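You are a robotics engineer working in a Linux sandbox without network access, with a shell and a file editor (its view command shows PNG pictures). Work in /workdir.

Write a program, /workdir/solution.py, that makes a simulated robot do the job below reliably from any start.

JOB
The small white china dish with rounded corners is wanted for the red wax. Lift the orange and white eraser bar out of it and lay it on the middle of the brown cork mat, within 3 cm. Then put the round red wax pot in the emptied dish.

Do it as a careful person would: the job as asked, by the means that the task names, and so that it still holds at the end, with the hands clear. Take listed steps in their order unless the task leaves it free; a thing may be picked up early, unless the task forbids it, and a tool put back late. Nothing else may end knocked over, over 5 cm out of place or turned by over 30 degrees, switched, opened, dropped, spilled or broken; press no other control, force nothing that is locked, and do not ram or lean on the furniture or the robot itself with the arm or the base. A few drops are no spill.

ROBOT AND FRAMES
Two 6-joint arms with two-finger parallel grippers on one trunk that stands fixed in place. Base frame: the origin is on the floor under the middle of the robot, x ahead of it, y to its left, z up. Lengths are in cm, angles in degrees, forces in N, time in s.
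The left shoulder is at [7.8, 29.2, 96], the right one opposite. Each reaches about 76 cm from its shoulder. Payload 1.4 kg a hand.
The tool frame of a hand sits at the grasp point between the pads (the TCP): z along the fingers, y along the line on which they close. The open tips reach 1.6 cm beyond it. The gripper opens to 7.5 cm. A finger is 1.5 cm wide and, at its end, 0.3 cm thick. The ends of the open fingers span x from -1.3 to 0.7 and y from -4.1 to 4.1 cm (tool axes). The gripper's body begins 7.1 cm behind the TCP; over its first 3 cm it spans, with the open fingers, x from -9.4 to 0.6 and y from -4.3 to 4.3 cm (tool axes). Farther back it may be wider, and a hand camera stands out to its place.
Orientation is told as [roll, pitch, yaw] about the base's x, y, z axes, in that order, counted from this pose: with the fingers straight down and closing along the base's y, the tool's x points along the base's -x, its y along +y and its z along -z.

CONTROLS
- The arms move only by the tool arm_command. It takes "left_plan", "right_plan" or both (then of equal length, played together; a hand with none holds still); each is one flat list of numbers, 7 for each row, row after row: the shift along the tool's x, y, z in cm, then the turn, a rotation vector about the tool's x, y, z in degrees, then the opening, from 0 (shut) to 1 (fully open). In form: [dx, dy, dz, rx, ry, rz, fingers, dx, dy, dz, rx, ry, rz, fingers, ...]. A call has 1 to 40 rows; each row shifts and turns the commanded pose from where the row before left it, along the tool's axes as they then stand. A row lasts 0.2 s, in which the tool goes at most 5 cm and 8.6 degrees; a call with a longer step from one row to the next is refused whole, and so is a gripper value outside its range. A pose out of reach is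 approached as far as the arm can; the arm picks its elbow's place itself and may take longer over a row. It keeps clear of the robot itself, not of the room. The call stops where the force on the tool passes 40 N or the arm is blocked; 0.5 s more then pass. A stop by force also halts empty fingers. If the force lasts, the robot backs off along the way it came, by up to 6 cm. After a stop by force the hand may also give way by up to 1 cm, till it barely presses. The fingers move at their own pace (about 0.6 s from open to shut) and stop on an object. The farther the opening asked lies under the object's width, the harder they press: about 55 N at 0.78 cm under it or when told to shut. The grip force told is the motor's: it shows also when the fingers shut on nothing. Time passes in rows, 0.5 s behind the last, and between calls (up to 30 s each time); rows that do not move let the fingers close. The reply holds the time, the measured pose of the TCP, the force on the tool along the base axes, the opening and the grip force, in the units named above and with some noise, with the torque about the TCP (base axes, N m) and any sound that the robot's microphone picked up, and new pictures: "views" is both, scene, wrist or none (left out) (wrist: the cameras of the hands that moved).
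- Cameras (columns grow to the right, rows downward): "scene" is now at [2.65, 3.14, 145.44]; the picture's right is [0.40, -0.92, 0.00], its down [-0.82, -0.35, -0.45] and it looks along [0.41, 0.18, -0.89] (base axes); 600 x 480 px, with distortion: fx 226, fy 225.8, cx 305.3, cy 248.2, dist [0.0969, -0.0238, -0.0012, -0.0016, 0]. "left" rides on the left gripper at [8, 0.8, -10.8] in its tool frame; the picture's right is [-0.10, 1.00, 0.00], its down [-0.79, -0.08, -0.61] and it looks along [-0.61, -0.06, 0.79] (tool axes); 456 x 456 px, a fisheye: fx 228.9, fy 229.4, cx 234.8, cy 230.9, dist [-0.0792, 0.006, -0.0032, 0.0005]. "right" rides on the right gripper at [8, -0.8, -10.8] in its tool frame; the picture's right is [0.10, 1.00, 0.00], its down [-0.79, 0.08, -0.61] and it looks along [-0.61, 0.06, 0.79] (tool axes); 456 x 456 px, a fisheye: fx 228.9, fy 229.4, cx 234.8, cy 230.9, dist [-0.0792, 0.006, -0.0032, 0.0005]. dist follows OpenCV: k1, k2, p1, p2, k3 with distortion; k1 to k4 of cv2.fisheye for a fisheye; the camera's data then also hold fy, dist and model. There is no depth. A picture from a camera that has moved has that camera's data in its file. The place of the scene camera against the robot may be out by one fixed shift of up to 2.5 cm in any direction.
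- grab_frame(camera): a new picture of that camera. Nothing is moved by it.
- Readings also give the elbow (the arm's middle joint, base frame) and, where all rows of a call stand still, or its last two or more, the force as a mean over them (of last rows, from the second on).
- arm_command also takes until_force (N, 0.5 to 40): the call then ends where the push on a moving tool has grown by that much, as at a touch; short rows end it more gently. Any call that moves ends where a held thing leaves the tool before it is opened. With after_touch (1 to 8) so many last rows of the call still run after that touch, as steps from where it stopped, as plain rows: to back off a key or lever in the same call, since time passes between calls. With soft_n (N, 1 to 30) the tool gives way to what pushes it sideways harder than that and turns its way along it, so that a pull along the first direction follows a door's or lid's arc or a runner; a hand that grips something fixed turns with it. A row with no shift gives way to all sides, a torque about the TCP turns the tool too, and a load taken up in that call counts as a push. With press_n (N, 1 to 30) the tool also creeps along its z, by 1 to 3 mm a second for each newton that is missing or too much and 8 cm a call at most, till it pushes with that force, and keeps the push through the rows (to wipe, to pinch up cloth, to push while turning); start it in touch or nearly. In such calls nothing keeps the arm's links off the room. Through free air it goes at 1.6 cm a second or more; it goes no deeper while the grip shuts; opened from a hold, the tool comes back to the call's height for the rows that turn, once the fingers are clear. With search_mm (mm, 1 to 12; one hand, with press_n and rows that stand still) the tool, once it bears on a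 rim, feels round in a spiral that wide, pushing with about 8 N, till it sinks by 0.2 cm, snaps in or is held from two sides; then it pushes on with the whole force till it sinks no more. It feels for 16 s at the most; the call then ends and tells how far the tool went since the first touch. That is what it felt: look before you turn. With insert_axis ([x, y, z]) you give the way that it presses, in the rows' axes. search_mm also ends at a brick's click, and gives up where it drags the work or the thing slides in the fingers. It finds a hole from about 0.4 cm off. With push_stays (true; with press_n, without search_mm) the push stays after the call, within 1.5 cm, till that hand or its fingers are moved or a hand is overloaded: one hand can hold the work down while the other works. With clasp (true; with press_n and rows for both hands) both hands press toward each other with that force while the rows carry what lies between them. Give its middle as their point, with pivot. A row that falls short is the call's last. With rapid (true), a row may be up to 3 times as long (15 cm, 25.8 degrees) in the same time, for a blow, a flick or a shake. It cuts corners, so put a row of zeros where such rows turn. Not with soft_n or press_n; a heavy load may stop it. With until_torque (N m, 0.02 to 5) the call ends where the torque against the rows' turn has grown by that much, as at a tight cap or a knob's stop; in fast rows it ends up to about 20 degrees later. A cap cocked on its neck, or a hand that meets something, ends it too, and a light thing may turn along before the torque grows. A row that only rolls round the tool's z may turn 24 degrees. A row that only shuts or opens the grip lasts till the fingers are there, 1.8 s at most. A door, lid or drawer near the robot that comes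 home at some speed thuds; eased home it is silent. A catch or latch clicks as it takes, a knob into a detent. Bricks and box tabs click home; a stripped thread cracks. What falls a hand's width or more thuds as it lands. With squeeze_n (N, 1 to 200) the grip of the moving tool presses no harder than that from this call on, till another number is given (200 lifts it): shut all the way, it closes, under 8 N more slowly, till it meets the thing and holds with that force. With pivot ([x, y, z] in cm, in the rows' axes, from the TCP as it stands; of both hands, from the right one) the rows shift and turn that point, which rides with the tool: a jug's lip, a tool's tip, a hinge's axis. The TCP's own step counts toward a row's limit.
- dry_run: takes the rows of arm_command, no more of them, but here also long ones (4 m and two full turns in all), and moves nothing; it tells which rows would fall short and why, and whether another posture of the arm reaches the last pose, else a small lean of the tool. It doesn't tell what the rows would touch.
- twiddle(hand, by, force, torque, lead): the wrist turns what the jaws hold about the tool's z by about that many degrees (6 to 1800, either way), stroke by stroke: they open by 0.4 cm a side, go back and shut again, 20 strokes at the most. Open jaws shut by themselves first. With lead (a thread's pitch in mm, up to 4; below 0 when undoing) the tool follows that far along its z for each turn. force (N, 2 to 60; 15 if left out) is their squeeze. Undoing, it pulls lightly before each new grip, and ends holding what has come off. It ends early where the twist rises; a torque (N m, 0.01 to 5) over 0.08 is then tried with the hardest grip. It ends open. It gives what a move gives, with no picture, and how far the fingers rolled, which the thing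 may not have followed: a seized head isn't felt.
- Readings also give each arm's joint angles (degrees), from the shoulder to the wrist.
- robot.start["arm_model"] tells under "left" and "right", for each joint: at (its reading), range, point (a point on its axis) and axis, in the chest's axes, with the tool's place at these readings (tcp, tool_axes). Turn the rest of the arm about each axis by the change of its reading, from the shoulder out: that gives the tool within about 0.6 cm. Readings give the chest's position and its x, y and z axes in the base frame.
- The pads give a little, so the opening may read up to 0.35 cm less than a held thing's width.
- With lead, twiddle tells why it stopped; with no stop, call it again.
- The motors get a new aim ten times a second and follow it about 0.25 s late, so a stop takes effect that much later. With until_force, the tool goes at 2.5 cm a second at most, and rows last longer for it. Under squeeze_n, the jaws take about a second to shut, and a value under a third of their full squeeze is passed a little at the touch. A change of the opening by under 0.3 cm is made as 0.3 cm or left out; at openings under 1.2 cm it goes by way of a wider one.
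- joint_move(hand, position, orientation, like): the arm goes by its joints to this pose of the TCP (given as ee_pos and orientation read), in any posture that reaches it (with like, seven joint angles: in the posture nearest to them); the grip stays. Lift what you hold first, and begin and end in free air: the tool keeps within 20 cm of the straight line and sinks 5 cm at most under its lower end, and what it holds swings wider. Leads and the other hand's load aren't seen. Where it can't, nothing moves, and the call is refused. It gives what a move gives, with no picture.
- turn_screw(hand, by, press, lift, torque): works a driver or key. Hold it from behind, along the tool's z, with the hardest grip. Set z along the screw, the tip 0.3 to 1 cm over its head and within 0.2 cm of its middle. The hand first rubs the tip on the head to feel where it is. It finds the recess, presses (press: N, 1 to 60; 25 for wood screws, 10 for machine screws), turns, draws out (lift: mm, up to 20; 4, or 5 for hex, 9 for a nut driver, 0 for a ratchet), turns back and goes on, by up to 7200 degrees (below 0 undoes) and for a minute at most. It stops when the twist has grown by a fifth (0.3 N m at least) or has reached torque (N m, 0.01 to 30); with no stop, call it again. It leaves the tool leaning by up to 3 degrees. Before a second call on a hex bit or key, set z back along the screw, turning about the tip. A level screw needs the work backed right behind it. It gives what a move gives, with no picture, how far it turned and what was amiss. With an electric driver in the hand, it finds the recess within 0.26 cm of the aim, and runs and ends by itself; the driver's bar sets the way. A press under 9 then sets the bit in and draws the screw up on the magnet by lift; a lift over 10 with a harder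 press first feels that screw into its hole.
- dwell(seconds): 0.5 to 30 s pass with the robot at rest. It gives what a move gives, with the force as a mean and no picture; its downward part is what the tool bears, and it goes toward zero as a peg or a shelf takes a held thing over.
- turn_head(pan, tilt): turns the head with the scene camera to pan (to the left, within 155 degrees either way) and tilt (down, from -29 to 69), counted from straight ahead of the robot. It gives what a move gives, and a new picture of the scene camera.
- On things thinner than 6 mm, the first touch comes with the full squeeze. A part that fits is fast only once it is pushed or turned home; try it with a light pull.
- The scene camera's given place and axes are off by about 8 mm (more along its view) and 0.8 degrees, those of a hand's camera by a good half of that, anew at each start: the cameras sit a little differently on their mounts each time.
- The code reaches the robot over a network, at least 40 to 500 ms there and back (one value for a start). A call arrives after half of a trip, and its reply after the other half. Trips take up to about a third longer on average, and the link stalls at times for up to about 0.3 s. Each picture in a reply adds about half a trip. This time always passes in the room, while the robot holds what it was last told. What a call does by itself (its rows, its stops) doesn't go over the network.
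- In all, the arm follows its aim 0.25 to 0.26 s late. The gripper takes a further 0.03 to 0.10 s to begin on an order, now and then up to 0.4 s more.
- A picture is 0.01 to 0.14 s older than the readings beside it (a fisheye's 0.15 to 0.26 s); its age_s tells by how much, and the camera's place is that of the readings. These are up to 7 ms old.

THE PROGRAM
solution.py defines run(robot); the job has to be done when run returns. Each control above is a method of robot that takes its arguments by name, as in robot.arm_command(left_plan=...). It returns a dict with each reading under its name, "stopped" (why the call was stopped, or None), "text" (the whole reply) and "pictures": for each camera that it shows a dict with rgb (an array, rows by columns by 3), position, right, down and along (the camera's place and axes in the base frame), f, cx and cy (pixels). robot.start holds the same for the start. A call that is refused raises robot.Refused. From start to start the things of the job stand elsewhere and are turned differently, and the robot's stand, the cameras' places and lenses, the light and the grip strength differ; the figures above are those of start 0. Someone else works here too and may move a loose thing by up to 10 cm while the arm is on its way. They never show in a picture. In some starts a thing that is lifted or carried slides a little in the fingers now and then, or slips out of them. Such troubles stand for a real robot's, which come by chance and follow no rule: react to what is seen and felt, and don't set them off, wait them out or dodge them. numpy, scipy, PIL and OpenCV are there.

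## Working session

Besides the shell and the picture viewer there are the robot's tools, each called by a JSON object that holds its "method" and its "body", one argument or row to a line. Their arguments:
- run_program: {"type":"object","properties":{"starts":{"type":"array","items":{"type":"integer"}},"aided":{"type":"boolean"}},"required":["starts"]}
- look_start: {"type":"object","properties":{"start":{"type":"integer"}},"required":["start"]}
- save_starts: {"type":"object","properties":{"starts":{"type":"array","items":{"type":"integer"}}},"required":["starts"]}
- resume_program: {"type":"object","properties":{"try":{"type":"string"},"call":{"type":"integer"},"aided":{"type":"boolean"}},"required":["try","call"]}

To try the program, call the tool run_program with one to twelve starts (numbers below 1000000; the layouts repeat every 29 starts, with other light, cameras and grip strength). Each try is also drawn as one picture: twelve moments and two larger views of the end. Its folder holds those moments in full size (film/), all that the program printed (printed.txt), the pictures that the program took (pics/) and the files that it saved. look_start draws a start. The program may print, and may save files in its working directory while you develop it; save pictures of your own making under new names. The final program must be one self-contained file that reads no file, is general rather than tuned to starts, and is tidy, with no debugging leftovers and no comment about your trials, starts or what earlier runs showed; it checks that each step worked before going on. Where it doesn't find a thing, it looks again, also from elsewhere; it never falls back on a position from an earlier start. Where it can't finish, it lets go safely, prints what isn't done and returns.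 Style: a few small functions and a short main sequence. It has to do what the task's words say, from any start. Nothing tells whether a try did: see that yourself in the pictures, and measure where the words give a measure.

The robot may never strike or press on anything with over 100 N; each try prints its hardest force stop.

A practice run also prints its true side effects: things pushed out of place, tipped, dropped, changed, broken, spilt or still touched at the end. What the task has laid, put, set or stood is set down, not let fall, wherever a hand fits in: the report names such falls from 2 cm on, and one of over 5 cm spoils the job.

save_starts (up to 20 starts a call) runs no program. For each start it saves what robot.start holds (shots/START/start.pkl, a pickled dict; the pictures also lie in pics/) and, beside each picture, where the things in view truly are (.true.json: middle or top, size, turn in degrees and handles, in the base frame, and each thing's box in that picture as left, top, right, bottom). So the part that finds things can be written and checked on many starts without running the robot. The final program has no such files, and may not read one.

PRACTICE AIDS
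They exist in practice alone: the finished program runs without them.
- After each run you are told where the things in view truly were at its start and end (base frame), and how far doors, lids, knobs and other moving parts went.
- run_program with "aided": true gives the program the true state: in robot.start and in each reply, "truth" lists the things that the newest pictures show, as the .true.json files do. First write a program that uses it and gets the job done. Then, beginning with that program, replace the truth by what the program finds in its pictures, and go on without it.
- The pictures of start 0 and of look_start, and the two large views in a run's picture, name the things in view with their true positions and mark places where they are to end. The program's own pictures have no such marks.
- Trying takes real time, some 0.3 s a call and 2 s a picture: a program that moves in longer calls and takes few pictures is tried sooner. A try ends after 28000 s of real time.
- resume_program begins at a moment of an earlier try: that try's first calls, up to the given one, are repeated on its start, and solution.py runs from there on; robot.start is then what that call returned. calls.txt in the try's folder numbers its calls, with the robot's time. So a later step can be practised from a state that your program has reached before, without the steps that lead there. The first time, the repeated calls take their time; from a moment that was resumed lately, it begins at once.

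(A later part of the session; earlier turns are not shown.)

{"method": "run_program", "body": {
  "starts": [212,213,214,215,216,217,218,219,220,221,222,223],
  "aided": false
}}

```text
start 212: the program ran to its end; ended at 129 s after 108 calls; force stops 0; side effects: none; picture: runs/014_start212/film.png
truly, at the start (base frame, cm): eraser middle [52.0, -8.8, 77.0], turned -45.0 degrees; cork piercing mat top [47.7, 8.1, 76.6], turned -47.0 degrees; sealed wax pot middle [58.5, -17.0, 76.9], turned -64.0 degrees; paint palette top [52.0, -8.8, 76.4], turned -45.0 degrees; cork piercing mat middle [47.7, 8.1, 76.3], turned -45.0 degrees; china paint palette middle [52.0, -8.8, 77.0], turned -45.0 degrees; box front flap middle [68.4, 4.0, 78.4], turned to 12.0 degrees (shut 90.0, open 0.0); box bottom flap middle [72.9, 8.2, 76.7], turned to 6.7 degrees (shut 90.0, open 0.0); gift card blank middle [42.5, 50.0, 76.0], turned -41.0 degrees; small spray bottle middle [69.1, 37.7, 81.0], turned 105.0 degrees; wet wipe pack middle [61.5, 44.3, 77.0]; box cover middle [77.5, 12.6, 76.5], turned -47.0 degrees
truly, at the end (base frame, cm): eraser middle [47.8, 8.1, 77.2], turned 46.0 degrees; cork piercing mat top [47.7, 8.1, 76.6], turned -47.0 degrees; sealed wax pot middle [51.9, -8.7, 77.3], turned -30.0 degrees; paint palette top [51.9, -8.8, 76.4], turned -45.0 degrees; gift card blank middle [37.4, 54.5, 76.0], turned -44.0 degrees; gift card blank middle [42.5, 50.0, 76.0], turned -41.0 degrees; gift card blank middle [32.9, 59.6, 76.0], turned -48.0 degrees; gift card blank middle [27.8, 64.1, 76.0], turned -43.0 degrees; ink mixing tile middle [49.9, 60.5, 76.3], turned -43.0 degrees; wet wipe pack middle [61.5, 44.3, 77.0]; greeting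 card front middle [39.2, 71.8, 78.1], turned to 32.0 degrees (shut 0.0, open 180.0); folded greeting card middle [39.6, 71.4, 76.0], turned -42.0 degrees; paper scrap middle [63.4, 36.8, 76.1], its own corners [[62.4, 36.6, 76.3], [63.5, 35.8, 76.1], [64.5, 37.1, 76.2], [63.4, 37.9, 76.1]], 100% lying open; spray bottle cap middle [69.1, 37.7, 86.6], turned 105.0 degrees; spray button middle [69.1, 37.7, 86.8], slid to -0.0 (shut 0.0, open 0.6); cork piercing mat middle [47.7, 8.1, 76.3], turned -45.0 degrees
truly, parts that move: box front flap turns from 90 (shut) to 0 (open) degrees: 12 at the start, 12 to 12 on the way, 12 at the end; box bottom flap turns from 90 (shut) to 0 (open) degrees: 6.7 at the start, 6.7 to 6.7 on the way, 6.7 at the end; greeting card front turns from 0 (shut) to 180 (open) degrees: 32 at the start, 32 to 32 on the way, 32 at the end; box top flap turns from 90 (shut) to 0 (open) degrees: 22 at the start, 22 to 22 on the way, 22 at the end; flowered closing flap turns from 90 (shut) to 0 (open) degrees: 57 at the start, 57 to 57 on the way, 57 at the end; spray button slides from 0 (shut) to 6 (open) mm: -0 at the start, -0 to -0 on the way, -0 at the end

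start 213: the program ran to its end; ended at 160 s after 121 calls; force stops 0; side effects: none; picture: runs/014_start213/film.png
truly, at the start (base frame, cm): eraser middle [48.4, -12.4, 77.0], turned -45.0 degrees; cork piercing mat top [44.2, 4.6, 76.6], turned -47.0 degrees; sealed wax pot middle [58.8, -23.3, 76.9], turned -103.0 degrees; paint palette top [48.4, -12.4, 76.4], turned -45.0 degrees; cork piercing mat middle [44.2, 4.6, 76.3], turned -45.0 degrees; china paint palette middle [48.4, -12.4, 77.0], turned -45.0 degrees; box front flap middle [64.9, 0.5, 78.4], turned to 12.0 degrees (shut 90.0, open 0.0); box bottom flap middle [69.3, 4.7, 76.7], turned to 6.7 degrees (shut 90.0, open 0.0); paper scrap middle [59.9, 33.3, 76.1], its own corners [[58.9, 33.1, 76.3], [60.0, 32.3, 76.1], [60.9, 33.5, 76.2], [59.8, 34.4, 76.1]], 100% lying open; spray bottle cap middle [65.6, 34.2, 86.6], turned 105.0 degrees; box cover middle [73.9, 9.0, 76.5], turned -47.0 degrees; gift card blank middle [39.0, 46.5, 76.0], turned -41.0 degrees
truly, at the end (base frame, cm): eraser middle [44.1, 4.5, 77.2], turned 45.0 degrees; cork piercing mat top [44.2, 4.6, 76.6], turned -47.0 degrees; sealed wax pot middle [48.5, -12.3, 77.3], turned -72.0 degrees; paint palette top [48.4, -12.4, 76.4], turned -45.0 degrees; gift card blank middle [33.9, 51.0, 76.0], turned -44.0 degrees; gift card blank middle [39.0, 46.5, 76.0], turned -41.0 degrees; gift card blank middle [29.3, 56.1, 76.0], turned -48.0 degrees; gift card blank middle [24.3, 60.6, 76.0], turned -43.0 degrees; ink mixing tile middle [46.3, 56.9, 76.3], turned -43.0 degrees; greeting card front middle [35.6, 68.3, 78.1], turned to 32.0 degrees (shut 0.0, open 180.0); folded greeting card middle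 [36.1, 67.9, 76.0], turned -42.0 degrees; wet wipe pack middle [58.0, 40.7, 77.0]; china paint palette middle [48.4, -12.4, 77.0], turned -45.0 degrees; paper scrap middle [59.9, 33.3, 76.1], its own corners [[58.9, 33.1, 76.3], [60.0, 32.3, 76.1], [60.9, 33.5, 76.2], [59.8, 34.4, 76.1]], 100% lying open; spray bottle cap middle [65.6, 34.2, 86.6], turned 105.0 degrees; spray button middle [65.6, 34.2, 86.8], slid to -0.0 (shut 0.0, open 0.6)
truly, parts that move: box front flap turns from 90 (shut) to 0 (open) degrees: 12 at the start, 12 to 12 on the way, 12 at the end; box bottom flap turns from 90 (shut) to 0 (open) degrees: 6.7 at the start, 6.7 to 6.7 on the way, 6.7 at the end; greeting card front turns from 0 (shut) to 180 (open) degrees: 32 at the start, 32 to 32 on the way, 32 at the end; spray button slides from 0 (shut) to 6 (open) mm: -0 at the start, -0 to -0 on the way, -0 at the end; box top flap turns from 90 (shut) to 0 (open) degrees: 22 at the start, 22 to 22 on the way, 22 at the end

start 214: the program ran to its end; ended at 122 s after 102 calls; force stops 0; side effects: none; picture: runs/014_start214/film.png
truly, at the start (base frame, cm): eraser middle [44.9, -8.8, 77.0], turned -45.0 degrees; cork piercing mat top [40.7, 8.1, 76.6], turned -47.0 degrees; sealed wax pot middle [59.4, -26.7, 76.9], turned 163.0 degrees; paint palette top [44.9, -8.8, 76.4], turned -45.0 degrees; cork piercing mat middle [40.7, 8.1, 76.3], turned -45.0 degrees; china paint palette middle [44.9, -8.8, 77.0], turned -45.0 degrees; box front flap middle [61.4, 4.0, 78.4], turned to 12.0 degrees (shut 90.0, open 0.0); box bottom flap middle [65.8, 8.2, 76.7], turned to 6.7 degrees (shut 90.0, open 0.0)
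truly, at the end (base frame, cm): eraser middle [40.5, 8.1, 77.2], turned 46.0 degrees; cork piercing mat top [40.7, 8.1, 76.6], turned -47.0 degrees; sealed wax pot middle [44.9, -8.7, 77.3], turned -144.0 degrees; paint palette top [44.9, -8.8, 76.4], turned -45.0 degrees; gift card blank middle [35.4, 50.0, 76.0], turned -41.0 degrees; gift card blank middle [30.3, 54.5, 76.0], turned -44.0 degrees; ink mixing tile middle [42.8, 60.5, 76.3], turned -43.0 degrees; wet wipe pack middle [54.4, 44.3, 77.0]; spray bottle cap middle [62.1, 37.7, 86.6], turned 105.0 degrees; spray button middle [62.1, 37.7, 86.8], slid to -0.0 (shut 0.0, open 0.6); paper scrap middle [56.4, 36.8, 76.1], its own corners [[55.3, 36.6, 76.3], [56.4, 35.8, 76.1], [57.4, 37.1, 76.2], [56.3, 37.9, 76.1]], 100% lying open; small spray bottle middle [62.1, 37.7, 81.0], turned 105.0 degrees; cork piercing mat middle [40.7, 8.1, 76.3], turned -45.0 degrees; china paint palette middle [44.9, -8.8, 77.0], turned -45.0 degrees; word sticker middle [63.5, 46.0, 77.4], turned -64.0 degrees; word sticker middle [65.3, 42.1, 77.3], turned -64.0 degrees
truly, parts that move: box front flap turns from 90 (shut) to 0 (open) degrees: 12 at the start, 12 to 12 on the way, 12 at the end; box bottom flap turns from 90 (shut) to 0 (open) degrees: 6.7 at the start, 6.7 to 6.7 on the way, 6.7 at the end; greeting card front turns from 0 (shut) to 180 (open) degrees: 32 at the start, 32 to 32 on the way, 32 at the end; box top flap turns from 90 (shut) to 0 (open) degrees: 22 at the start, 22 to 22 on the way, 22 at the end; spray button slides from 0 (shut) to 6 (open) mm: -0 at the start, -0 to -0 on the way, -0 at the end

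start 215: the program ran to its end; ended at 164 s after 99 calls; force stops 0; side effects: none; picture: runs/014_start215/film.png
truly, at the start (base frame, cm): eraser middle [48.4, -5.3, 77.0], turned -45.0 degrees; cork piercing mat top [44.2, 11.7, 76.6], turned -47.0 degrees; sealed wax pot middle [47.2, -14.6, 76.9], turned -167.0 degrees; paint palette top [48.4, -5.3, 76.4], turned -45.0 degrees; cork piercing mat middle [44.2, 11.7, 76.3], turned -45.0 degrees; china paint palette middle [48.4, -5.3, 77.0], turned -45.0 degrees; box front flap middle [64.9, 7.6, 78.4], turned to 12.0 degrees (shut 90.0, open 0.0); box bottom flap middle [69.3, 11.8, 76.7], turned to 6.7 degrees (shut 90.0, open 0.0); spray bottle cap middle [65.6, 41.2, 86.6], turned 105.0 degrees; box cover middle [73.9, 16.1, 76.5], turned -47.0 degrees; small spray bottle middle [65.6, 41.2, 81.0], turned 105.0 degrees; wet wipe pack middle [58.0, 47.8, 77.0]; gift card blank middle [39.0, 53.5, 76.0], turned -41.0 degrees; cutting mat middle [77.8, 14.1, 76.1], turned -45.0 degrees
truly, at the end (base frame, cm): eraser middle [44.2, 11.6, 77.2], turned -45.0 degrees; cork piercing mat top [44.2, 11.7, 76.6], turned -47.0 degrees; sealed wax pot middle [48.4, -5.2, 77.3], turned -142.0 degrees; paint palette top [48.3, -5.2, 76.4], turned -45.0 degrees; gift card blank middle [39.0, 53.5, 76.0], turned -41.0 degrees; gift card blank middle [33.9, 58.1, 76.0], turned -44.0 degrees; wet wipe pack middle [58.0, 47.8, 77.0]; cork piercing mat middle [44.2, 11.7, 76.3], turned -45.0 degrees; ink mixing tile middle [46.3, 64.0, 76.3], turned -43.0 degrees; paper scrap middle [59.9, 40.4, 76.1], its own corners [[58.9, 40.2, 76.3], [60.0, 39.3, 76.1], [60.9, 40.6, 76.2], [59.8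, 41.4, 76.1]], 100% lying open; spray bottle cap middle [65.6, 41.2, 86.6], turned 105.0 degrees; small spray bottle middle [65.6, 41.2, 81.0], turned 105.0 degrees; china paint palette middle [48.3, -5.2, 77.0], turned -45.0 degrees
truly, parts that move: box front flap turns from 90 (shut) to 0 (open) degrees: 12 at the start, 12 to 12 on the way, 12 at the end; box bottom flap turns from 90 (shut) to 0 (open) degrees: 6.7 at the start, 6.7 to 6.7 on the way, 6.7 at the end; greeting card front turns from 0 (shut) to 180 (open) degrees: 32 at the start, 32 to 32 on the way, 32 at the end; box top flap turns from 90 (shut) to 0 (open) degrees: 22 at the start, 22 to 22 on the way, 22 at the end; spray button slides from 0 (shut) to 6 (open) mm: -0 at the start, -0 to -0 on the way, -0 at the end; flowered closing flap turns from 90 (shut) to 0 (open) degrees: 57 at the start, 57 to 57 on the way, 57 at the end

start 216: the program ran to its end; ended at 164 s after 124 calls; force stops 0; side effects: none; picture: runs/014_start216/film.png
truly, at the start (base frame, cm): eraser middle [48.4, -5.3, 77.0], turned -45.0 degrees; cork piercing mat top [44.2, 11.7, 76.6], turned -47.0 degrees; sealed wax pot middle [59.6, -22.6, 76.9], turned -86.0 degrees; paint palette top [48.4, -5.3, 76.4], turned -45.0 degrees; cork piercing mat middle [44.2, 11.7, 76.3], turned -45.0 degrees; china paint palette middle [48.4, -5.3, 77.0], turned -45.0 degrees; box front flap middle [64.9, 7.6, 78.4], turned to 12.0 degrees (shut 90.0, open 0.0); box bottom flap middle [69.3, 11.8, 76.7], turned to 6.7 degrees (shut 90.0, open 0.0)
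truly, at the end (base frame, cm): eraser middle [44.4, 11.5, 77.2], turned -45.0 degrees; cork piercing mat top [44.2, 11.7, 76.6], turned -47.0 degrees; sealed wax pot middle [48.3, -5.2, 77.3], turned -36.0 degrees; paint palette top [48.4, -5.2, 76.4], turned -45.0 degrees; gift card blank middle [39.0, 53.5, 76.0], turned -41.0 degrees; gift card blank middle [33.9, 58.1, 76.0], turned -44.0 degrees; gift card blank middle [29.3, 63.1, 76.0], turned -48.0 degrees; ink mixing tile middle [46.3, 64.0, 76.3], turned -43.0 degrees; wet wipe pack middle [58.0, 47.8, 77.0]; cork piercing mat middle [44.2, 11.7, 76.3], turned -45.0 degrees; paper scrap middle [59.9, 40.4, 76.1], its own corners [[58.9, 40.2, 76.3], [60.0, 39.3, 76.1], [60.9, 40.6, 76.2], [59.8, 41.4, 76.1]], 100% lying open; spray bottle cap middle [65.6, 41.2, 86.6], turned 105.0 degrees; small spray bottle middle [65.6, 41.2, 81.0], turned 105.0 degrees; china paint palette middle [48.4, -5.2, 77.0], turned -45.0 degrees
truly, parts that move: box front flap turns from 90 (shut) to 0 (open) degrees: 12 at the start, 12 to 12 on the way, 12 at the end; box bottom flap turns from 90 (shut) to 0 (open) degrees: 6.7 at the start, 6.7 to 6.7 on the way, 6.7 at the end; spray button slides from 0 (shut) to 6 (open) mm: -0 at the start, -0 to -0 on the way, -0 at the end; greeting card front turns from 0 (shut) to 180 (open) degrees: 32 at the start, 32 to 32 on the way, 32 at the end; box top flap turns from 90 (shut) to 0 (open) degrees: 22 at the start, 22 to 22 on the way, 22 at the end; flowered closing flap turns from 90 (shut) to 0 (open) degrees: 57 at the start, 57 to 57 on the way, 57 at the end
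Trying again: the wax pot has moved.

start 217: the program ran to its end; ended at 168 s after 118 calls; force stops 0; side effects: none; picture: runs/014_start217/film.png
truly, at the start (base frame, cm): eraser middle [48.4, -5.3, 77.0], turned -45.0 degrees; cork piercing mat top [44.2, 11.7, 76.6], turned -47.0 degrees; sealed wax pot middle [46.5, -13.6, 76.9], turned -140.0 degrees; paint palette top [48.4, -5.3, 76.4], turned -45.0 degrees; cork piercing mat middle [44.2, 11.7, 76.3], turned -45.0 degrees; china paint palette middle [48.4, -5.3, 77.0], turned -45.0 degrees; box front flap middle [64.9, 7.6, 78.4], turned to 12.0 degrees (shut 90.0, open 0.0); box bottom flap middle [69.3, 11.8, 76.7], turned to 6.7 degrees (shut 90.0, open 0.0); small spray bottle middle [65.6, 41.2, 81.0], turned 105.0 degrees; box cover middle [73.9, 16.1, 76.5], turned -47.0 degrees; gift card blank middle [39.0, 53.5, 76.0], turned -41.0 degrees; wet wipe pack middle [58.0, 47.8, 77.0]; cutting mat middle [77.8, 14.1, 76.1], turned -45.0 degrees
truly, at the end (base frame, cm): eraser middle [44.2, 11.7, 77.2], turned -44.0 degrees; cork piercing mat top [44.2, 11.7, 76.6], turned -47.0 degrees; sealed wax pot middle [48.6, -5.3, 77.3], turned -123.0 degrees; paint palette top [48.4, -5.3, 76.4], turned -45.0 degrees; gift card blank middle [39.0, 53.5, 76.0], turned -41.0 degrees; gift card blank middle [33.9, 58.1, 76.0], turned -44.0 degrees; wet wipe pack middle [58.0, 47.8, 77.0]; ink mixing tile middle [46.3, 64.0, 76.3], turned -43.0 degrees; cork piercing mat middle [44.2, 11.7, 76.3], turned -45.0 degrees; paper scrap middle [59.9, 40.4, 76.1], its own corners [[58.9, 40.2, 76.3], [60.0, 39.3, 76.1], [60.9, 40.6, 76.2], [59.8, 41.4, 76.1]], 100% lying open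; spray bottle cap middle [65.6, 41.2, 86.6], turned 105.0 degrees; spray button middle [65.6, 41.2, 86.8], slid to -0.0 (shut 0.0, open 0.6); small spray bottle middle [65.6, 41.2, 81.0], turned 105.0 degrees; china paint palette middle [48.4, -5.3, 77.0], turned -45.0 degrees
truly, parts that move: box front flap turns from 90 (shut) to 0 (open) degrees: 12 at the start, 12 to 12 on the way, 12 at the end; box bottom flap turns from 90 (shut) to 0 (open) degrees: 6.7 at the start, 6.7 to 6.7 on the way, 6.7 at the end; greeting card front turns from 0 (shut) to 180 (open) degrees: 32 at the start, 32 to 32 on the way, 32 at the end; box top flap turns from 90 (shut) to 0 (open) degrees: 22 at the start, 22 to 22 on the way, 22 at the end; spray button slides from 0 (shut) to 6 (open) mm: -0 at the start, -0 to -0 on the way, -0 at the end; flowered closing flap turns from 90 (shut) to 0 (open) degrees: 57 at the start, 57 to 57 on the way, 57 at the end
Trying again: the wax pot has moved.

start 218: the program ran to its end; ended at 149 s after 102 calls; force stops 0; side effects: none; picture: runs/014_start218/film.png
truly, at the start (base frame, cm): eraser middle [48.4, -5.3, 77.0], turned -45.0 degrees; cork piercing mat top [44.2, 11.7, 76.6], turned -47.0 degrees; sealed wax pot middle [56.1, -2.1, 76.9], turned -43.0 degrees; paint palette top [48.4, -5.3, 76.4], turned -45.0 degrees; cork piercing mat middle [44.2, 11.7, 76.3], turned -45.0 degrees; china paint palette middle [48.4, -5.3, 77.0], turned -45.0 degrees; box front flap middle [64.9, 7.6, 78.4], turned to 12.0 degrees (shut 90.0, open 0.0); box bottom flap middle [69.3, 11.8, 76.7], turned to 6.7 degrees (shut 90.0, open 0.0)
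truly, at the end (base frame, cm): eraser middle [44.1, 11.9, 77.2], turned -45.0 degrees; cork piercing mat top [44.2, 11.7, 76.6], turned -47.0 degrees; sealed wax pot middle [48.2, -5.3, 77.3], turned -30.0 degrees; paint palette top [48.2, -5.2, 76.4], turned -46.0 degrees; gift card blank middle [39.0, 53.5, 76.0], turned -41.0 degrees; gift card blank middle [33.9, 58.1, 76.0], turned -44.0 degrees; wet wipe pack middle [58.0, 47.8, 77.0]; ink mixing tile middle [46.3, 64.0, 76.3], turned -43.0 degrees; cork piercing mat middle [44.2, 11.7, 76.3], turned -45.0 degrees; paper scrap middle [59.9, 40.4, 76.1], its own corners [[58.9, 40.2, 76.3], [60.0, 39.3, 76.1], [60.9, 40.6, 76.2], [59.8, 41.4, 76.1]], 100% lying open; spray bottle cap middle [65.6, 41.2, 86.6], turned 105.0 degrees; spray button middle [65.6, 41.2, 86.8], slid to -0.0 (shut 0.0, open 0.6); small spray bottle middle [65.6, 41.2, 81.0], turned 105.0 degrees; china paint palette middle [48.2, -5.2, 77.0], turned -46.0 degrees
truly, parts that move: box front flap turns from 90 (shut) to 0 (open) degrees: 12 at the start, 12 to 12 on the way, 12 at the end; box bottom flap turns from 90 (shut) to 0 (open) degrees: 6.7 at the start, 6.7 to 6.7 on the way, 6.7 at the end; greeting card front turns from 0 (shut) to 180 (open) degrees: 32 at the start, 32 to 32 on the way, 32 at the end; box top flap turns from 90 (shut) to 0 (open) degrees: 22 at the start, 22 to 22 on the way, 22 at the end; spray button slides from 0 (shut) to 6 (open) mm: -0 at the start, -0 to -0 on the way, -0 at the end; flowered closing flap turns from 90 (shut) to 0 (open) degrees: 57 at the start, 57 to 57 on the way, 57 at the end

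start 219: the program ran to its end; ended at 148 s after 123 calls; force stops 0; side effects: none; picture: runs/014_start219/film.png
truly, at the start (base frame, cm): eraser middle [44.9, -8.8, 77.0], turned -45.0 degrees; cork piercing mat top [40.7, 8.1, 76.6], turned -47.0 degrees; sealed wax pot middle [56.9, -6.0, 76.9], turned -117.0 degrees; paint palette top [44.9, -8.8, 76.4], turned -45.0 degrees; cork piercing mat middle [40.7, 8.1, 76.3], turned -45.0 degrees; china paint palette middle [44.9, -8.8, 77.0], turned -45.0 degrees; box front flap middle [61.4, 4.0, 78.4], turned to 12.0 degrees (shut 90.0, open 0.0); paper scrap middle [56.4, 36.8, 76.1], its own corners [[55.3, 36.6, 76.3], [56.4, 35.8, 76.1], [57.4, 37.1, 76.2], [56.3, 37.9, 76.1]], 100% lying open; spray bottle cap middle [62.1, 37.7, 86.6], turned 105.0 degrees; spray button middle [62.1, 37.7, 86.8], slid to -0.0 (shut 0.0, open 0.6); box bottom flap middle [65.8, 8.2, 76.7], turned to 6.7 degrees (shut 90.0, open 0.0); small spray bottle middle [62.1, 37.7, 81.0], turned 105.0 degrees; wet wipe pack middle [54.4, 44.3, 77.0]; box cover middle [70.4, 12.6, 76.5], turned -47.0 degrees; gift card blank middle [35.4, 50.0, 76.0], turned -41.0 degrees; box top flap middle [74.9, 16.8, 77.1], turned to 22.0 degrees (shut 90.0, open 0.0)
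truly, at the end (base frame, cm): eraser middle [40.5, 8.1, 77.2], turned 46.0 degrees; cork piercing mat top [40.7, 8.1, 76.6], turned -47.0 degrees; sealed wax pot middle [45.0, -8.8, 77.3], turned -101.0 degrees; paint palette top [44.9, -8.8, 76.4], turned -45.0 degrees; gift card blank middle [35.4, 50.0, 76.0], turned -41.0 degrees; gift card blank middle [30.3, 54.5, 76.0], turned -44.0 degrees; gift card blank middle [25.8, 59.6, 76.0], turned -48.0 degrees; ink mixing tile middle [42.8, 60.5, 76.3], turned -43.0 degrees; wet wipe pack middle [54.4, 44.3, 77.0]; spray bottle cap middle [62.1, 37.7, 86.6], turned 105.0 degrees; spray button middle [62.1, 37.7, 86.8], slid to -0.0 (shut 0.0, open 0.6); paper scrap middle [56.4, 36.8, 76.1], its own corners [[55.3, 36.6, 76.3], [56.4, 35.8, 76.1], [57.4, 37.1, 76.2], [56.3, 37.9, 76.1]], 100% lying open; small spray bottle middle [62.1, 37.7, 81.0], turned 105.0 degrees; folded greeting card middle [32.5, 71.4, 76.0], turned -42.0 degrees; cork piercing mat middle [40.7, 8.1, 76.3], turned -45.0 degrees; china paint palette middle [44.9, -8.8, 77.0], turned -45.0 degrees
truly, parts that move: box front flap turns from 90 (shut) to 0 (open) degrees: 12 at the start, 12 to 12 on the way, 12 at the end; spray button slides from 0 (shut) to 6 (open) mm: -0 at the start, -0 to -0 on the way, -0 at the end; box bottom flap turns from 90 (shut) to 0 (open) degrees: 6.7 at the start, 6.7 to 6.7 on the way, 6.7 at the end; box top flap turns from 90 (shut) to 0 (open) degrees: 22 at the start, 22 to 22 on the way, 22 at the end; greeting card front turns from 0 (shut) to 180 (open) degrees: 32 at the start, 32 to 32 on the way, 32 at the end; flowered closing flap turns from 90 (shut) to 0 (open) degrees: 57 at the start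, 57 to 57 on the way, 57 at the end
Trying again: the wax pot has moved.

start 220: the program ran to its end; ended at 208 s after 124 calls; force stops 0; side effects: none; picture: runs/014_start220/film.png
truly, at the start (base frame, cm): eraser middle [44.9, -1.8, 77.0], turned -45.0 degrees; cork piercing mat top [40.7, 15.2, 76.6], turned -47.0 degrees; sealed wax pot middle [55.6, -1.3, 76.9], turned 72.0 degrees; paint palette top [44.9, -1.8, 76.4], turned -45.0 degrees; cork piercing mat middle [40.7, 15.2, 76.3], turned -45.0 degrees; china paint palette middle [44.9, -1.8, 77.0], turned -45.0 degrees; box front flap middle [61.4, 11.1, 78.4], turned to 12.0 degrees (shut 90.0, open 0.0); box bottom flap middle [65.8, 15.3, 76.7], turned to 6.7 degrees (shut 90.0, open 0.0); spray bottle cap middle [62.1, 44.8, 86.6], turned 105.0 degrees; spray button middle [62.1, 44.8, 86.8], slid to -0.0 (shut 0.0, open 0.6); small spray bottle middle [62.1, 44.8, 81.0], turned 105.0 degrees; box cover middle [70.4, 19.6, 76.5], turned -47.0 degrees; gift card blank middle [35.4, 57.1, 76.0], turned -41.0 degrees; wet wipe pack middle [54.4, 51.4, 77.0]; cutting mat middle [74.2, 17.7, 76.1], turned -45.0 degrees; box top flap middle [74.9, 23.9, 77.1], turned to 22.0 degrees (shut 90.0, open 0.0)
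truly, at the end (base frame, cm): eraser middle [40.7, 15.3, 77.2], turned -45.0 degrees; cork piercing mat top [40.7, 15.2, 76.6], turned -47.0 degrees; sealed wax pot middle [44.8, -1.8, 77.3], turned 90.0 degrees; paint palette top [44.9, -1.8, 76.4], turned -45.0 degrees; gift card blank middle [35.4, 57.1, 76.0], turned -41.0 degrees; cork piercing mat middle [40.7, 15.2, 76.3], turned -45.0 degrees; wet wipe pack middle [54.4, 51.4, 77.0]; paper scrap middle [56.4, 43.9, 76.1], its own corners [[55.3, 43.7, 76.3], [56.4, 42.9, 76.1], [57.4, 44.1, 76.2], [56.3, 45.0, 76.1]], 100% lying open; spray bottle cap middle [62.1, 44.8, 86.6], turned 105.0 degrees; spray button middle [62.1, 44.8, 86.8], slid to -0.0 (shut 0.0, open 0.6); ink mixing tile middle [42.8, 67.5, 76.3], turned -43.0 degrees; small spray bottle middle [62.1, 44.8, 81.0], turned 105.0 degrees; word sticker middle [63.5, 53.1, 77.4], turned -64.0 degrees; word sticker middle [65.3, 49.2, 77.3], turned -64.0 degrees
truly, parts that move: box front flap turns from 90 (shut) to 0 (open) degrees: 12 at the start, 12 to 12 on the way, 12 at the end; box bottom flap turns from 90 (shut) to 0 (open) degrees: 6.7 at the start, 6.7 to 6.7 on the way, 6.7 at the end; spray button slides from 0 (shut) to 6 (open) mm: -0 at the start, -0 to -0 on the way, -0 at the end; box top flap turns from 90 (shut) to 0 (open) degrees: 22 at the start, 22 to 22 on the way, 22 at the end; flowered closing flap turns from 90 (shut) to 0 (open) degrees: 57 at the start, 57 to 57 on the way, 57 at the end
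Trying again: the wax pot has moved.

start 221: the program ran to its end; ended at 139 s after 112 calls; force stops 0; side effects: none; picture: runs/014_start221/film.png
truly, at the start (base frame, cm): eraser middle [52.0, -1.8, 77.0], turned -45.0 degrees; cork piercing mat top [47.7, 15.2, 76.6], turned -47.0 degrees; sealed wax pot middle [60.0, -5.1, 76.9], turned -167.0 degrees; paint palette top [52.0, -1.8, 76.4], turned -45.0 degrees; cork piercing mat middle [47.7, 15.2, 76.3], turned -45.0 degrees; china paint palette middle [52.0, -1.8, 77.0], turned -45.0 degrees; box front flap middle [68.4, 11.1, 78.4], turned to 12.0 degrees (shut 90.0, open 0.0)
truly, at the end (base frame, cm): eraser middle [47.7, 15.3, 77.2], turned -45.0 degrees; cork piercing mat top [47.7, 15.2, 76.6], turned -47.0 degrees; sealed wax pot middle [51.5, -1.6, 77.3], turned -139.0 degrees; paint palette top [51.7, -1.6, 76.4], turned -45.0 degrees; gift card blank middle [42.5, 57.1, 76.0], turned -41.0 degrees; cork piercing mat middle [47.7, 15.2, 76.3], turned -45.0 degrees; wet wipe pack middle [61.5, 51.4, 77.0]; paper scrap middle [63.4, 43.9, 76.1], its own corners [[62.4, 43.7, 76.3], [63.5, 42.9, 76.1], [64.5, 44.1, 76.2], [63.4, 45.0, 76.1]], 100% lying open; spray bottle cap middle [69.1, 44.8, 86.6], turned 105.0 degrees; spray button middle [69.1, 44.8, 86.8], slid to -0.0 (shut 0.0, open 0.6)
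truly, parts that move: box front flap turns from 90 (shut) to 0 (open) degrees: 12 at the start, 12 to 12 on the way, 12 at the end; box bottom flap turns from 90 (shut) to 0 (open) degrees: 6.7 at the start, 6.7 to 6.7 on the way, 6.7 at the end; box top flap turns from 90 (shut) to 0 (open) degrees: 22 at the start, 22 to 22 on the way, 22 at the end; flowered closing flap turns from 90 (shut) to 0 (open) degrees: 57 at the start, 57 to 57 on the way, 57 at the end; spray button slides from 0 (shut) to 6 (open) mm: -0 at the start, -0 to -0 on the way, -0 at the end

start 222: the program ran to its end; ended at 173 s after 112 calls; force stops 0; side effects: none; picture: runs/014_start222/film.png
truly, at the start (base frame, cm): eraser middle [52.0, -8.8, 77.0], turned -45.0 degrees; cork piercing mat top [47.7, 8.1, 76.6], turned -47.0 degrees; sealed wax pot middle [61.8, -18.5, 76.9], turned -165.0 degrees; paint palette top [52.0, -8.8, 76.4], turned -45.0 degrees; cork piercing mat middle [47.7, 8.1, 76.3], turned -45.0 degrees; china paint palette middle [52.0, -8.8, 77.0], turned -45.0 degrees; box front flap middle [68.4, 4.0, 78.4], turned to 12.0 degrees (shut 90.0, open 0.0)
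truly, at the end (base frame, cm): eraser middle [47.5, 8.0, 77.2], turned 45.0 degrees; cork piercing mat top [47.7, 8.1, 76.6], turned -47.0 degrees; sealed wax pot middle [51.9, -8.8, 77.3], turned -130.0 degrees; paint palette top [51.9, -8.9, 76.4], turned -45.0 degrees; gift card blank middle [42.5, 50.0, 76.0], turned -41.0 degrees; gift card blank middle [37.4, 54.5, 76.0], turned -44.0 degrees; ink mixing tile middle [49.9, 60.5, 76.3], turned -43.0 degrees; wet wipe pack middle [61.5, 44.3, 77.0]; paper scrap middle [63.4, 36.8, 76.1], its own corners [[62.4, 36.6, 76.3], [63.5, 35.8, 76.1], [64.5, 37.1, 76.2], [63.4, 37.9, 76.1]], 100% lying open; spray bottle cap middle [69.1, 37.7, 86.6], turned 105.0 degrees; spray button middle [69.1, 37.7, 86.8], slid to -0.0 (shut 0.0, open 0.6); cork piercing mat middle [47.7, 8.1, 76.3], turned -45.0 degrees; china paint palette middle [51.9, -8.9, 77.0], turned -45.0 degrees; small spray bottle middle [69.1, 37.7, 81.0], turned 105.0 degrees
truly, parts that move: box front flap turns from 90 (shut) to 0 (open) degrees: 12 at the start, 12 to 12 on the way, 12 at the end; greeting card front turns from 0 (shut) to 180 (open) degrees: 32 at the start, 32 to 32 on the way, 32 at the end; spray button slides from 0 (shut) to 6 (open) mm: -0 at the start, -0 to -0 on the way, -0 at the end; box bottom flap turns from 90 (shut) to 0 (open) degrees: 6.7 at the start, 6.7 to 6.7 on the way, 6.7 at the end; box top flap turns from 90 (shut) to 0 (open) degrees: 22 at the start, 22 to 22 on the way, 22 at the end; flowered closing flap turns from 90 (shut) to 0 (open) degrees: 57 at the start, 57 to 57 on the way, 57 at the end

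start 223: the program ran to its end; ended at 132 s after 103 calls; force stops 0; side effects: none; picture: runs/014_start223/film.png
truly, at the start (base frame, cm): eraser middle [48.4, -5.3, 77.0], turned -45.0 degrees; cork piercing mat top [44.2, 11.7, 76.6], turned -47.0 degrees; sealed wax pot middle [57.1, -25.2, 76.9], turned 127.0 degrees; paint palette top [48.4, -5.3, 76.4], turned -45.0 degrees; cork piercing mat middle [44.2, 11.7, 76.3], turned -45.0 degrees; china paint palette middle [48.4, -5.3, 77.0], turned -45.0 degrees; box front flap middle [64.9, 7.6, 78.4], turned to 12.0 degrees (shut 90.0, open 0.0)
truly, at the end (base frame, cm): eraser middle [44.3, 11.7, 77.2], turned -45.0 degrees; cork piercing mat top [44.2, 11.7, 76.6], turned -47.0 degrees; sealed wax pot middle [48.4, -5.3, 77.3], turned 161.0 degrees; paint palette top [48.4, -5.3, 76.4], turned -45.0 degrees; gift card blank middle [39.0, 53.5, 76.0], turned -41.0 degrees; gift card blank middle [33.9, 58.1, 76.0], turned -44.0 degrees; wet wipe pack middle [58.0, 47.8, 77.0]; ink mixing tile middle [46.3, 64.0, 76.3], turned -43.0 degrees; cork piercing mat middle [44.2, 11.7, 76.3], turned -45.0 degrees; paper scrap middle [59.9, 40.4, 76.1], its own corners [[58.9, 40.2, 76.3], [60.0, 39.3, 76.1], [60.9, 40.6, 76.2], [59.8, 41.4, 76.1]], 100% lying open; spray bottle cap middle [65.6, 41.2, 86.6], turned 105.0 degrees; spray button middle [65.6, 41.2, 86.8], slid to -0.0 (shut 0.0, open 0.6); small spray bottle middle [65.6, 41.2, 81.0], turned 105.0 degrees; china paint palette middle [48.4, -5.3, 77.0], turned -45.0 degrees
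truly, parts that move: box front flap turns from 90 (shut) to 0 (open) degrees: 12 at the start, 12 to 12 on the way, 12 at the end; greeting card front turns from 0 (shut) to 180 (open) degrees: 32 at the start, 32 to 32 on the way, 32 at the end; box bottom flap turns from 90 (shut) to 0 (open) degrees: 6.7 at the start, 6.7 to 6.7 on the way, 6.7 at the end; box top flap turns from 90 (shut) to 0 (open) degrees: 22 at the start, 22 to 22 on the way, 22 at the end; spray button slides from 0 (shut) to 6 (open) mm: -0 at the start, -0 to -0 on the way, -0 at the end; flowered closing flap turns from 90 (shut) to 0 (open) degrees: 57 at the start, 57 to 57 on the way, 57 at the end
```

{"method": "run_program", "body": {
  "starts": [224,225,226,227,228],
  "aided": false
}}

```text
start 224: the program ran to its end; ended at 155 s after 108 calls; force stops 0; side effects: none; picture: runs/015_start224/film.png
truly, at the start (base frame, cm): eraser middle [48.4, -5.3, 77.0], turned -45.0 degrees; cork piercing mat top [44.2, 11.7, 76.6], turned -47.0 degrees; sealed wax pot middle [51.8, -22.5, 76.9], turned -65.0 degrees; paint palette top [48.4, -5.3, 76.4], turned -45.0 degrees; cork piercing mat middle [44.2, 11.7, 76.3], turned -45.0 degrees; china paint palette middle [48.4, -5.3, 77.0], turned -45.0 degrees; box front flap middle [64.9, 7.6, 78.4], turned to 12.0 degrees (shut 90.0, open 0.0)
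truly, at the end (base frame, cm): eraser middle [44.2, 11.7, 77.2], turned -46.0 degrees; cork piercing mat top [44.2, 11.7, 76.6], turned -47.0 degrees; sealed wax pot middle [48.2, -5.1, 77.3], turned -33.0 degrees; paint palette top [48.3, -5.2, 76.4], turned -46.0 degrees; gift card blank middle [39.0, 53.5, 76.0], turned -41.0 degrees; gift card blank middle [33.9, 58.1, 76.0], turned -44.0 degrees; gift card blank middle [29.3, 63.1, 76.0], turned -48.0 degrees; gift card blank middle [24.3, 67.7, 76.0], turned -43.0 degrees; wet wipe pack middle [58.0, 47.8, 77.0]; ink mixing tile middle [46.3, 64.0, 76.3], turned -43.0 degrees; cork piercing mat middle [44.2, 11.7, 76.3], turned -45.0 degrees; spray bottle cap middle [65.6, 41.2, 86.6], turned 105.0 degrees; small spray bottle middle [65.6, 41.2, 81.0], turned 105.0 degrees; greeting card front middle [35.6, 75.3, 78.1], turned to 32.0 degrees (shut 0.0, open 180.0); folded greeting card middle [36.1, 75.0, 76.0], turned -42.0 degrees; china paint palette middle [48.3, -5.2, 77.0], turned -46.0 degrees
truly, parts that move: box front flap turns from 90 (shut) to 0 (open) degrees: 12 at the start, 12 to 12 on the way, 12 at the end; greeting card front turns from 0 (shut) to 180 (open) degrees: 32 at the start, 32 to 32 on the way, 32 at the end; box bottom flap turns from 90 (shut) to 0 (open) degrees: 6.7 at the start, 6.7 to 6.7 on the way, 6.7 at the end; box top flap turns from 90 (shut) to 0 (open) degrees: 22 at the start, 22 to 22 on the way, 22 at the end; spray button slides from 0 (shut) to 6 (open) mm: -0 at the start, -0 to -0 on the way, -0 at the end; flowered closing flap turns from 90 (shut) to 0 (open) degrees: 57 at the start, 57 to 57 on the way, 57 at the end

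start 225: the program ran to its end; ended at 149 s after 112 calls; force stops 0; side effects: none; picture: runs/015_start225/film.png
truly, at the start (base frame, cm): eraser middle [41.4, -5.3, 77.0], turned -45.0 degrees; cork piercing mat top [37.1, 11.7, 76.6], turned -47.0 degrees; sealed wax pot middle [49.4, -10.5, 76.9], turned -115.0 degrees; paint palette top [41.4, -5.3, 76.4], turned -45.0 degrees; cork piercing mat middle [37.1, 11.7, 76.3], turned -45.0 degrees; china paint palette middle [41.4, -5.3, 77.0], turned -45.0 degrees; box front flap middle [57.8, 7.6, 78.4], turned to 12.0 degrees (shut 90.0, open 0.0); box bottom flap middle [62.3, 11.8, 76.7], turned to 6.7 degrees (shut 90.0, open 0.0); box cover middle [66.9, 16.1, 76.5], turned -47.0 degrees; spray bottle cap middle [58.5, 41.2, 86.6], turned 105.0 degrees; paper scrap middle [52.8, 40.4, 76.1], its own corners [[51.8, 40.2, 76.3], [52.9, 39.3, 76.1], [53.8, 40.6, 76.2], [52.7, 41.4, 76.1]], 100% lying open; spray button middle [58.5, 41.2, 86.8], slid to -0.0 (shut 0.0, open 0.6); small spray bottle middle [58.5, 41.2, 81.0], turned 105.0 degrees; cutting mat middle [70.7, 14.1, 76.1], turned -45.0 degrees; box top flap middle [71.4, 20.4, 77.1], turned to 22.0 degrees (shut 90.0, open 0.0); desk pad middle [72.0, 14.2, 76.3], turned -46.0 degrees
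truly, at the end (base frame, cm): eraser middle [37.0, 11.6, 77.2], turned -46.0 degrees; cork piercing mat top [37.1, 11.7, 76.6], turned -47.0 degrees; sealed wax pot middle [41.0, -5.2, 77.3], turned -92.0 degrees; paint palette top [41.2, -5.2, 76.4], turned -46.0 degrees; gift card blank middle [31.9, 53.5, 76.0], turned -41.0 degrees; gift card blank middle [26.8, 58.1, 76.0], turned -44.0 degrees; wet wipe pack middle [50.9, 47.8, 77.0]; spray bottle cap middle [58.5, 41.2, 86.6], turned 105.0 degrees; spray button middle [58.5, 41.2, 86.8], slid to -0.0 (shut 0.0, open 0.6); paper scrap middle [52.8, 40.4, 76.1], its own corners [[51.8, 40.2, 76.3], [52.9, 39.3, 76.1], [53.8, 40.6, 76.2], [52.7, 41.4, 76.1]], 100% lying open; ink mixing tile middle [39.2, 64.0, 76.3], turned -43.0 degrees; small spray bottle middle [58.5, 41.2, 81.0], turned 105.0 degrees; cork piercing mat middle [37.1, 11.7, 76.3], turned -45.0 degrees; word sticker middle [59.9, 49.5, 77.4], turned -64.0 degrees; word sticker middle [61.8, 45.6, 77.3], turned -64.0 degrees; word sticker middle [62.7, 50.1, 79.0], turned -64.0 degrees
truly, parts that move: box front flap turns from 90 (shut) to 0 (open) degrees: 12 at the start, 12 to 12 on the way, 12 at the end; box bottom flap turns from 90 (shut) to 0 (open) degrees: 6.7 at the start, 6.7 to 6.7 on the way, 6.7 at the end; spray button slides from 0 (shut) to 6 (open) mm: -0 at the start, -0 to -0 on the way, -0 at the end; box top flap turns from 90 (shut) to 0 (open) degrees: 22 at the start, 22 to 22 on the way, 22 at the end; flowered closing flap turns from 90 (shut) to 0 (open) degrees: 57 at the start, 57 to 57 on the way, 57 at the end

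start 226: the program ran to its end; ended at 135 s after 104 calls; force stops 0; side effects: none; picture: runs/015_start226/film.png
truly, at the start (base frame, cm): eraser middle [52.0, -1.8, 77.0], turned -45.0 degrees; cork piercing mat top [47.7, 15.2, 76.6], turned -47.0 degrees; sealed wax pot middle [51.3, -15.1, 76.9], turned -23.0 degrees; paint palette top [52.0, -1.8, 76.4], turned -45.0 degrees; cork piercing mat middle [47.7, 15.2, 76.3], turned -45.0 degrees; china paint palette middle [52.0, -1.8, 77.0], turned -45.0 degrees; box front flap middle [68.4, 11.1, 78.4], turned to 12.0 degrees (shut 90.0, open 0.0)
truly, at the end (base frame, cm): eraser middle [47.9, 15.1, 77.2], turned -46.0 degrees; cork piercing mat top [47.7, 15.2, 76.6], turned -47.0 degrees; sealed wax pot middle [51.6, -1.7, 77.3], turned 1.0 degrees; paint palette top [51.8, -1.7, 76.4], turned -45.0 degrees; gift card blank middle [42.5, 57.1, 76.0], turned -41.0 degrees; gift card blank middle [37.4, 61.6, 76.0], turned -44.0 degrees; gift card blank middle [32.9, 66.7, 76.0], turned -48.0 degrees; cork piercing mat middle [47.7, 15.2, 76.3], turned -45.0 degrees; wet wipe pack middle [61.5, 51.4, 77.0]; ink mixing tile middle [49.9, 67.5, 76.3], turned -43.0 degrees; spray bottle cap middle [69.1, 44.8, 86.6], turned 105.0 degrees
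truly, parts that move: box front flap turns from 90 (shut) to 0 (open) degrees: 12 at the start, 12 to 12 on the way, 12 at the end; box bottom flap turns from 90 (shut) to 0 (open) degrees: 6.7 at the start, 6.7 to 6.7 on the way, 6.7 at the end; box top flap turns from 90 (shut) to 0 (open) degrees: 22 at the start, 22 to 22 on the way, 22 at the end; flowered closing flap turns from 90 (shut) to 0 (open) degrees: 57 at the start, 57 to 57 on the way, 57 at the end; spray button slides from 0 (shut) to 6 (open) mm: -0 at the start, -0 to -0 on the way, -0 at the end

start 227: the program ran to its end; ended at 172 s after 151 calls; force stops 0; side effects: none; picture: runs/015_start227/film.png
truly, at the start (base frame, cm): eraser middle [44.9, -8.8, 77.0], turned -45.0 degrees; cork piercing mat top [40.7, 8.1, 76.6], turned -47.0 degrees; sealed wax pot middle [57.7, -12.9, 76.9], turned -166.0 degrees; paint palette top [44.9, -8.8, 76.4], turned -45.0 degrees; cork piercing mat middle [40.7, 8.1, 76.3], turned -45.0 degrees; china paint palette middle [44.9, -8.8, 77.0], turned -45.0 degrees; box front flap middle [61.4, 4.0, 78.4], turned to 12.0 degrees (shut 90.0, open 0.0); box bottom flap middle [65.8, 8.2, 76.7], turned to 6.7 degrees (shut 90.0, open 0.0); spray bottle cap middle [62.1, 37.7, 86.6], turned 105.0 degrees; spray button middle [62.1, 37.7, 86.8], slid to -0.0 (shut 0.0, open 0.6); box cover middle [70.4, 12.6, 76.5], turned -47.0 degrees; small spray bottle middle [62.1, 37.7, 81.0], turned 105.0 degrees; gift card blank middle [35.4, 50.0, 76.0], turned -41.0 degrees; wet wipe pack middle [54.4, 44.3, 77.0]
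truly, at the end (base frame, cm): eraser middle [40.4, 8.0, 77.2], turned 46.0 degrees; cork piercing mat top [40.7, 8.1, 76.6], turned -47.0 degrees; sealed wax pot middle [44.7, -8.8, 77.3], turned -97.0 degrees; paint palette top [44.9, -8.8, 76.4], turned -45.0 degrees; gift card blank middle [35.4, 50.0, 76.0], turned -41.0 degrees; gift card blank middle [30.3, 54.5, 76.0], turned -44.0 degrees; gift card blank middle [25.8, 59.6, 76.0], turned -48.0 degrees; ink mixing tile middle [42.8, 60.5, 76.3], turned -43.0 degrees; wet wipe pack middle [54.4, 44.3, 77.0]; spray bottle cap middle [62.1, 37.7, 86.6], turned 105.0 degrees; spray button middle [62.1, 37.7, 86.8], slid to -0.0 (shut 0.0, open 0.6); paper scrap middle [56.4, 36.8, 76.1], its own corners [[55.3, 36.6, 76.3], [56.4, 35.8, 76.1], [57.4, 37.1, 76.2], [56.3, 37.9, 76.1]], 100% lying open; small spray bottle middle [62.1, 37.7, 81.0], turned 105.0 degrees; cork piercing mat middle [40.7, 8.1, 76.3], turned -45.0 degrees; china paint palette middle [44.9, -8.8, 77.0], turned -45.0 degrees; word sticker middle [63.5, 46.0, 77.4], turned -64.0 degrees
truly, parts that move: box front flap turns from 90 (shut) to 0 (open) degrees: 12 at the start, 12 to 12 on the way, 12 at the end; box bottom flap turns from 90 (shut) to 0 (open) degrees: 6.7 at the start, 6.7 to 6.7 on the way, 6.7 at the end; spray button slides from 0 (shut) to 6 (open) mm: -0 at the start, -0 to -0 on the way, -0 at the end; greeting card front turns from 0 (shut) to 180 (open) degrees: 32 at the start, 32 to 32 on the way, 32 at the end; box top flap turns from 90 (shut) to 0 (open) degrees: 22 at the start, 22 to 22 on the way, 22 at the end
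Trying again: the right hand was stopped: stopped in row 2 (right hand): the held thing left the tool; the commanded pose is now the measured one.
Trying again: the wax pot has moved.

start 228: the program ran to its end; ended at 151 s after 100 calls; force stops 0; side effects: none; picture: runs/015_start228/film.png
truly, at the start (base frame, cm): eraser middle [44.9, -8.8, 77.0], turned -45.0 degrees; cork piercing mat top [40.7, 8.1, 76.6], turned -47.0 degrees; sealed wax pot middle [61.7, -12.4, 76.9], turned 115.0 degrees; paint palette top [44.9, -8.8, 76.4], turned -45.0 degrees; china paint palette middle [44.9, -8.8, 77.0], turned -45.0 degrees; cork piercing mat middle [40.7, 8.1, 76.3], turned -45.0 degrees; box front flap middle [61.4, 4.0, 78.4], turned to 12.0 degrees (shut 90.0, open 0.0)
truly, at the end (base frame, cm): eraser middle [40.7, 8.4, 77.2], turned 45.0 degrees; cork piercing mat top [40.7, 8.1, 76.6], turned -47.0 degrees; sealed wax pot middle [44.6, -8.8, 77.3], turned 141.0 degrees; paint palette top [44.9, -8.9, 76.4], turned -45.0 degrees; gift card blank middle [35.4, 50.0, 76.0], turned -41.0 degrees; gift card blank middle [30.3, 54.5, 76.0], turned -44.0 degrees; wet wipe pack middle [54.4, 44.3, 77.0]; ink mixing tile middle [42.8, 60.5, 76.3], turned -43.0 degrees; spray bottle cap middle [62.1, 37.7, 86.6], turned 105.0 degrees; spray button middle [62.1, 37.7, 86.8], slid to -0.0 (shut 0.0, open 0.6); paper scrap middle [56.4, 36.8, 76.1], its own corners [[55.3, 36.6, 76.3], [56.4, 35.8, 76.1], [57.4, 37.1, 76.2], [56.3, 37.9, 76.1]], 100% lying open; small spray bottle middle [62.1, 37.7, 81.0], turned 105.0 degrees; cork piercing mat middle [40.7, 8.1, 76.3], turned -45.0 degrees; china paint palette middle [44.9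, -8.9, 77.0], turned -45.0 degrees; word sticker middle [63.5, 46.0, 77.4], turned -64.0 degrees; word sticker middle [65.3, 42.1, 77.3], turned -64.0 degrees
truly, parts that move: box front flap turns from 90 (shut) to 0 (open) degrees: 12 at the start, 12 to 12 on the way, 12 at the end; spray button slides from 0 (shut) to 6 (open) mm: -0 at the start, -0 to -0 on the way, -0 at the end; greeting card front turns from 0 (shut) to 180 (open) degrees: 32 at the start, 32 to 32 on the way, 32 at the end; box bottom flap turns from 90 (shut) to 0 (open) degrees: 6.7 at the start, 6.7 to 6.7 on the way, 6.7 at the end; box top flap turns from 90 (shut) to 0 (open) degrees: 22 at the start, 22 to 22 on the way, 22 at the end
```

```bash
cd /workdir && md5sum solution.py src/final_v5.py && grep -cE "open\(|pickle|truth|imread|imwrite" solution.py; tail -18 solution.py; for f in runs/01[345]_start*/printed.txt; do [ -s $f ] && echo "$f: $(cut -c1-90 $f | tr '\n' '|')"; done; cut -c1-170 runs/015_start227/calls.txt | sed -n '40,50p'
```

```text
3f20a53325e1b6f0704ab3038fb8d485  solution.py
3f20a53325e1b6f0704ab3038fb8d485  src/final_v5.py
0


def run(robot):
    desk = Desk(robot)
    try:
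        desk.survey(DISH, MAT, ERASER, POT)
        for hand in desk.hands:
            calibrate(desk, hand)
        for task in TASKS:
            carry_out(desk, task)
        desk.survey(DISH, MAT, ERASER, POT)
        for task in TASKS:
            if not in_place(desk, task):
                carry_out(desk, task)
    except (Setback, robot.Refused) as why:
        print(f"Stopped: {why}.", *(f"Not done: {task.words}." for task in TASKS if not in_place(desk, task)))
    for hand in desk.hands:
        withdraw(robot, hand)
runs/013_start209/printed.txt: Trying again: the wax pot has moved.|
runs/013_start210/printed.txt: Trying again: the wax pot has moved.|
runs/014_start216/printed.txt: Trying again: the wax pot has moved.|
runs/014_start217/printed.txt: Trying again: the wax pot has moved.|
runs/014_start219/printed.txt: Trying again: the wax pot has moved.|
runs/014_start220/printed.txt: Trying again: the wax pot has moved.|
runs/015_start227/printed.txt: Trying again: the right hand was stopped: stopped in row 2 (right hand): the held thing le|Trying again: the wax pot has moved.|
40 51.8 s arm_command
41 52.8 s arm_command
42 53.6 s arm_command
43 54.4 s arm_command
44 55.7 s arm_command
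45 56.7 s arm_command
46 57.5 s arm_command
47 58.3 s arm_command
48 59.7 s arm_command
49 60.6 s arm_command
50 61.4 s arm_command
```

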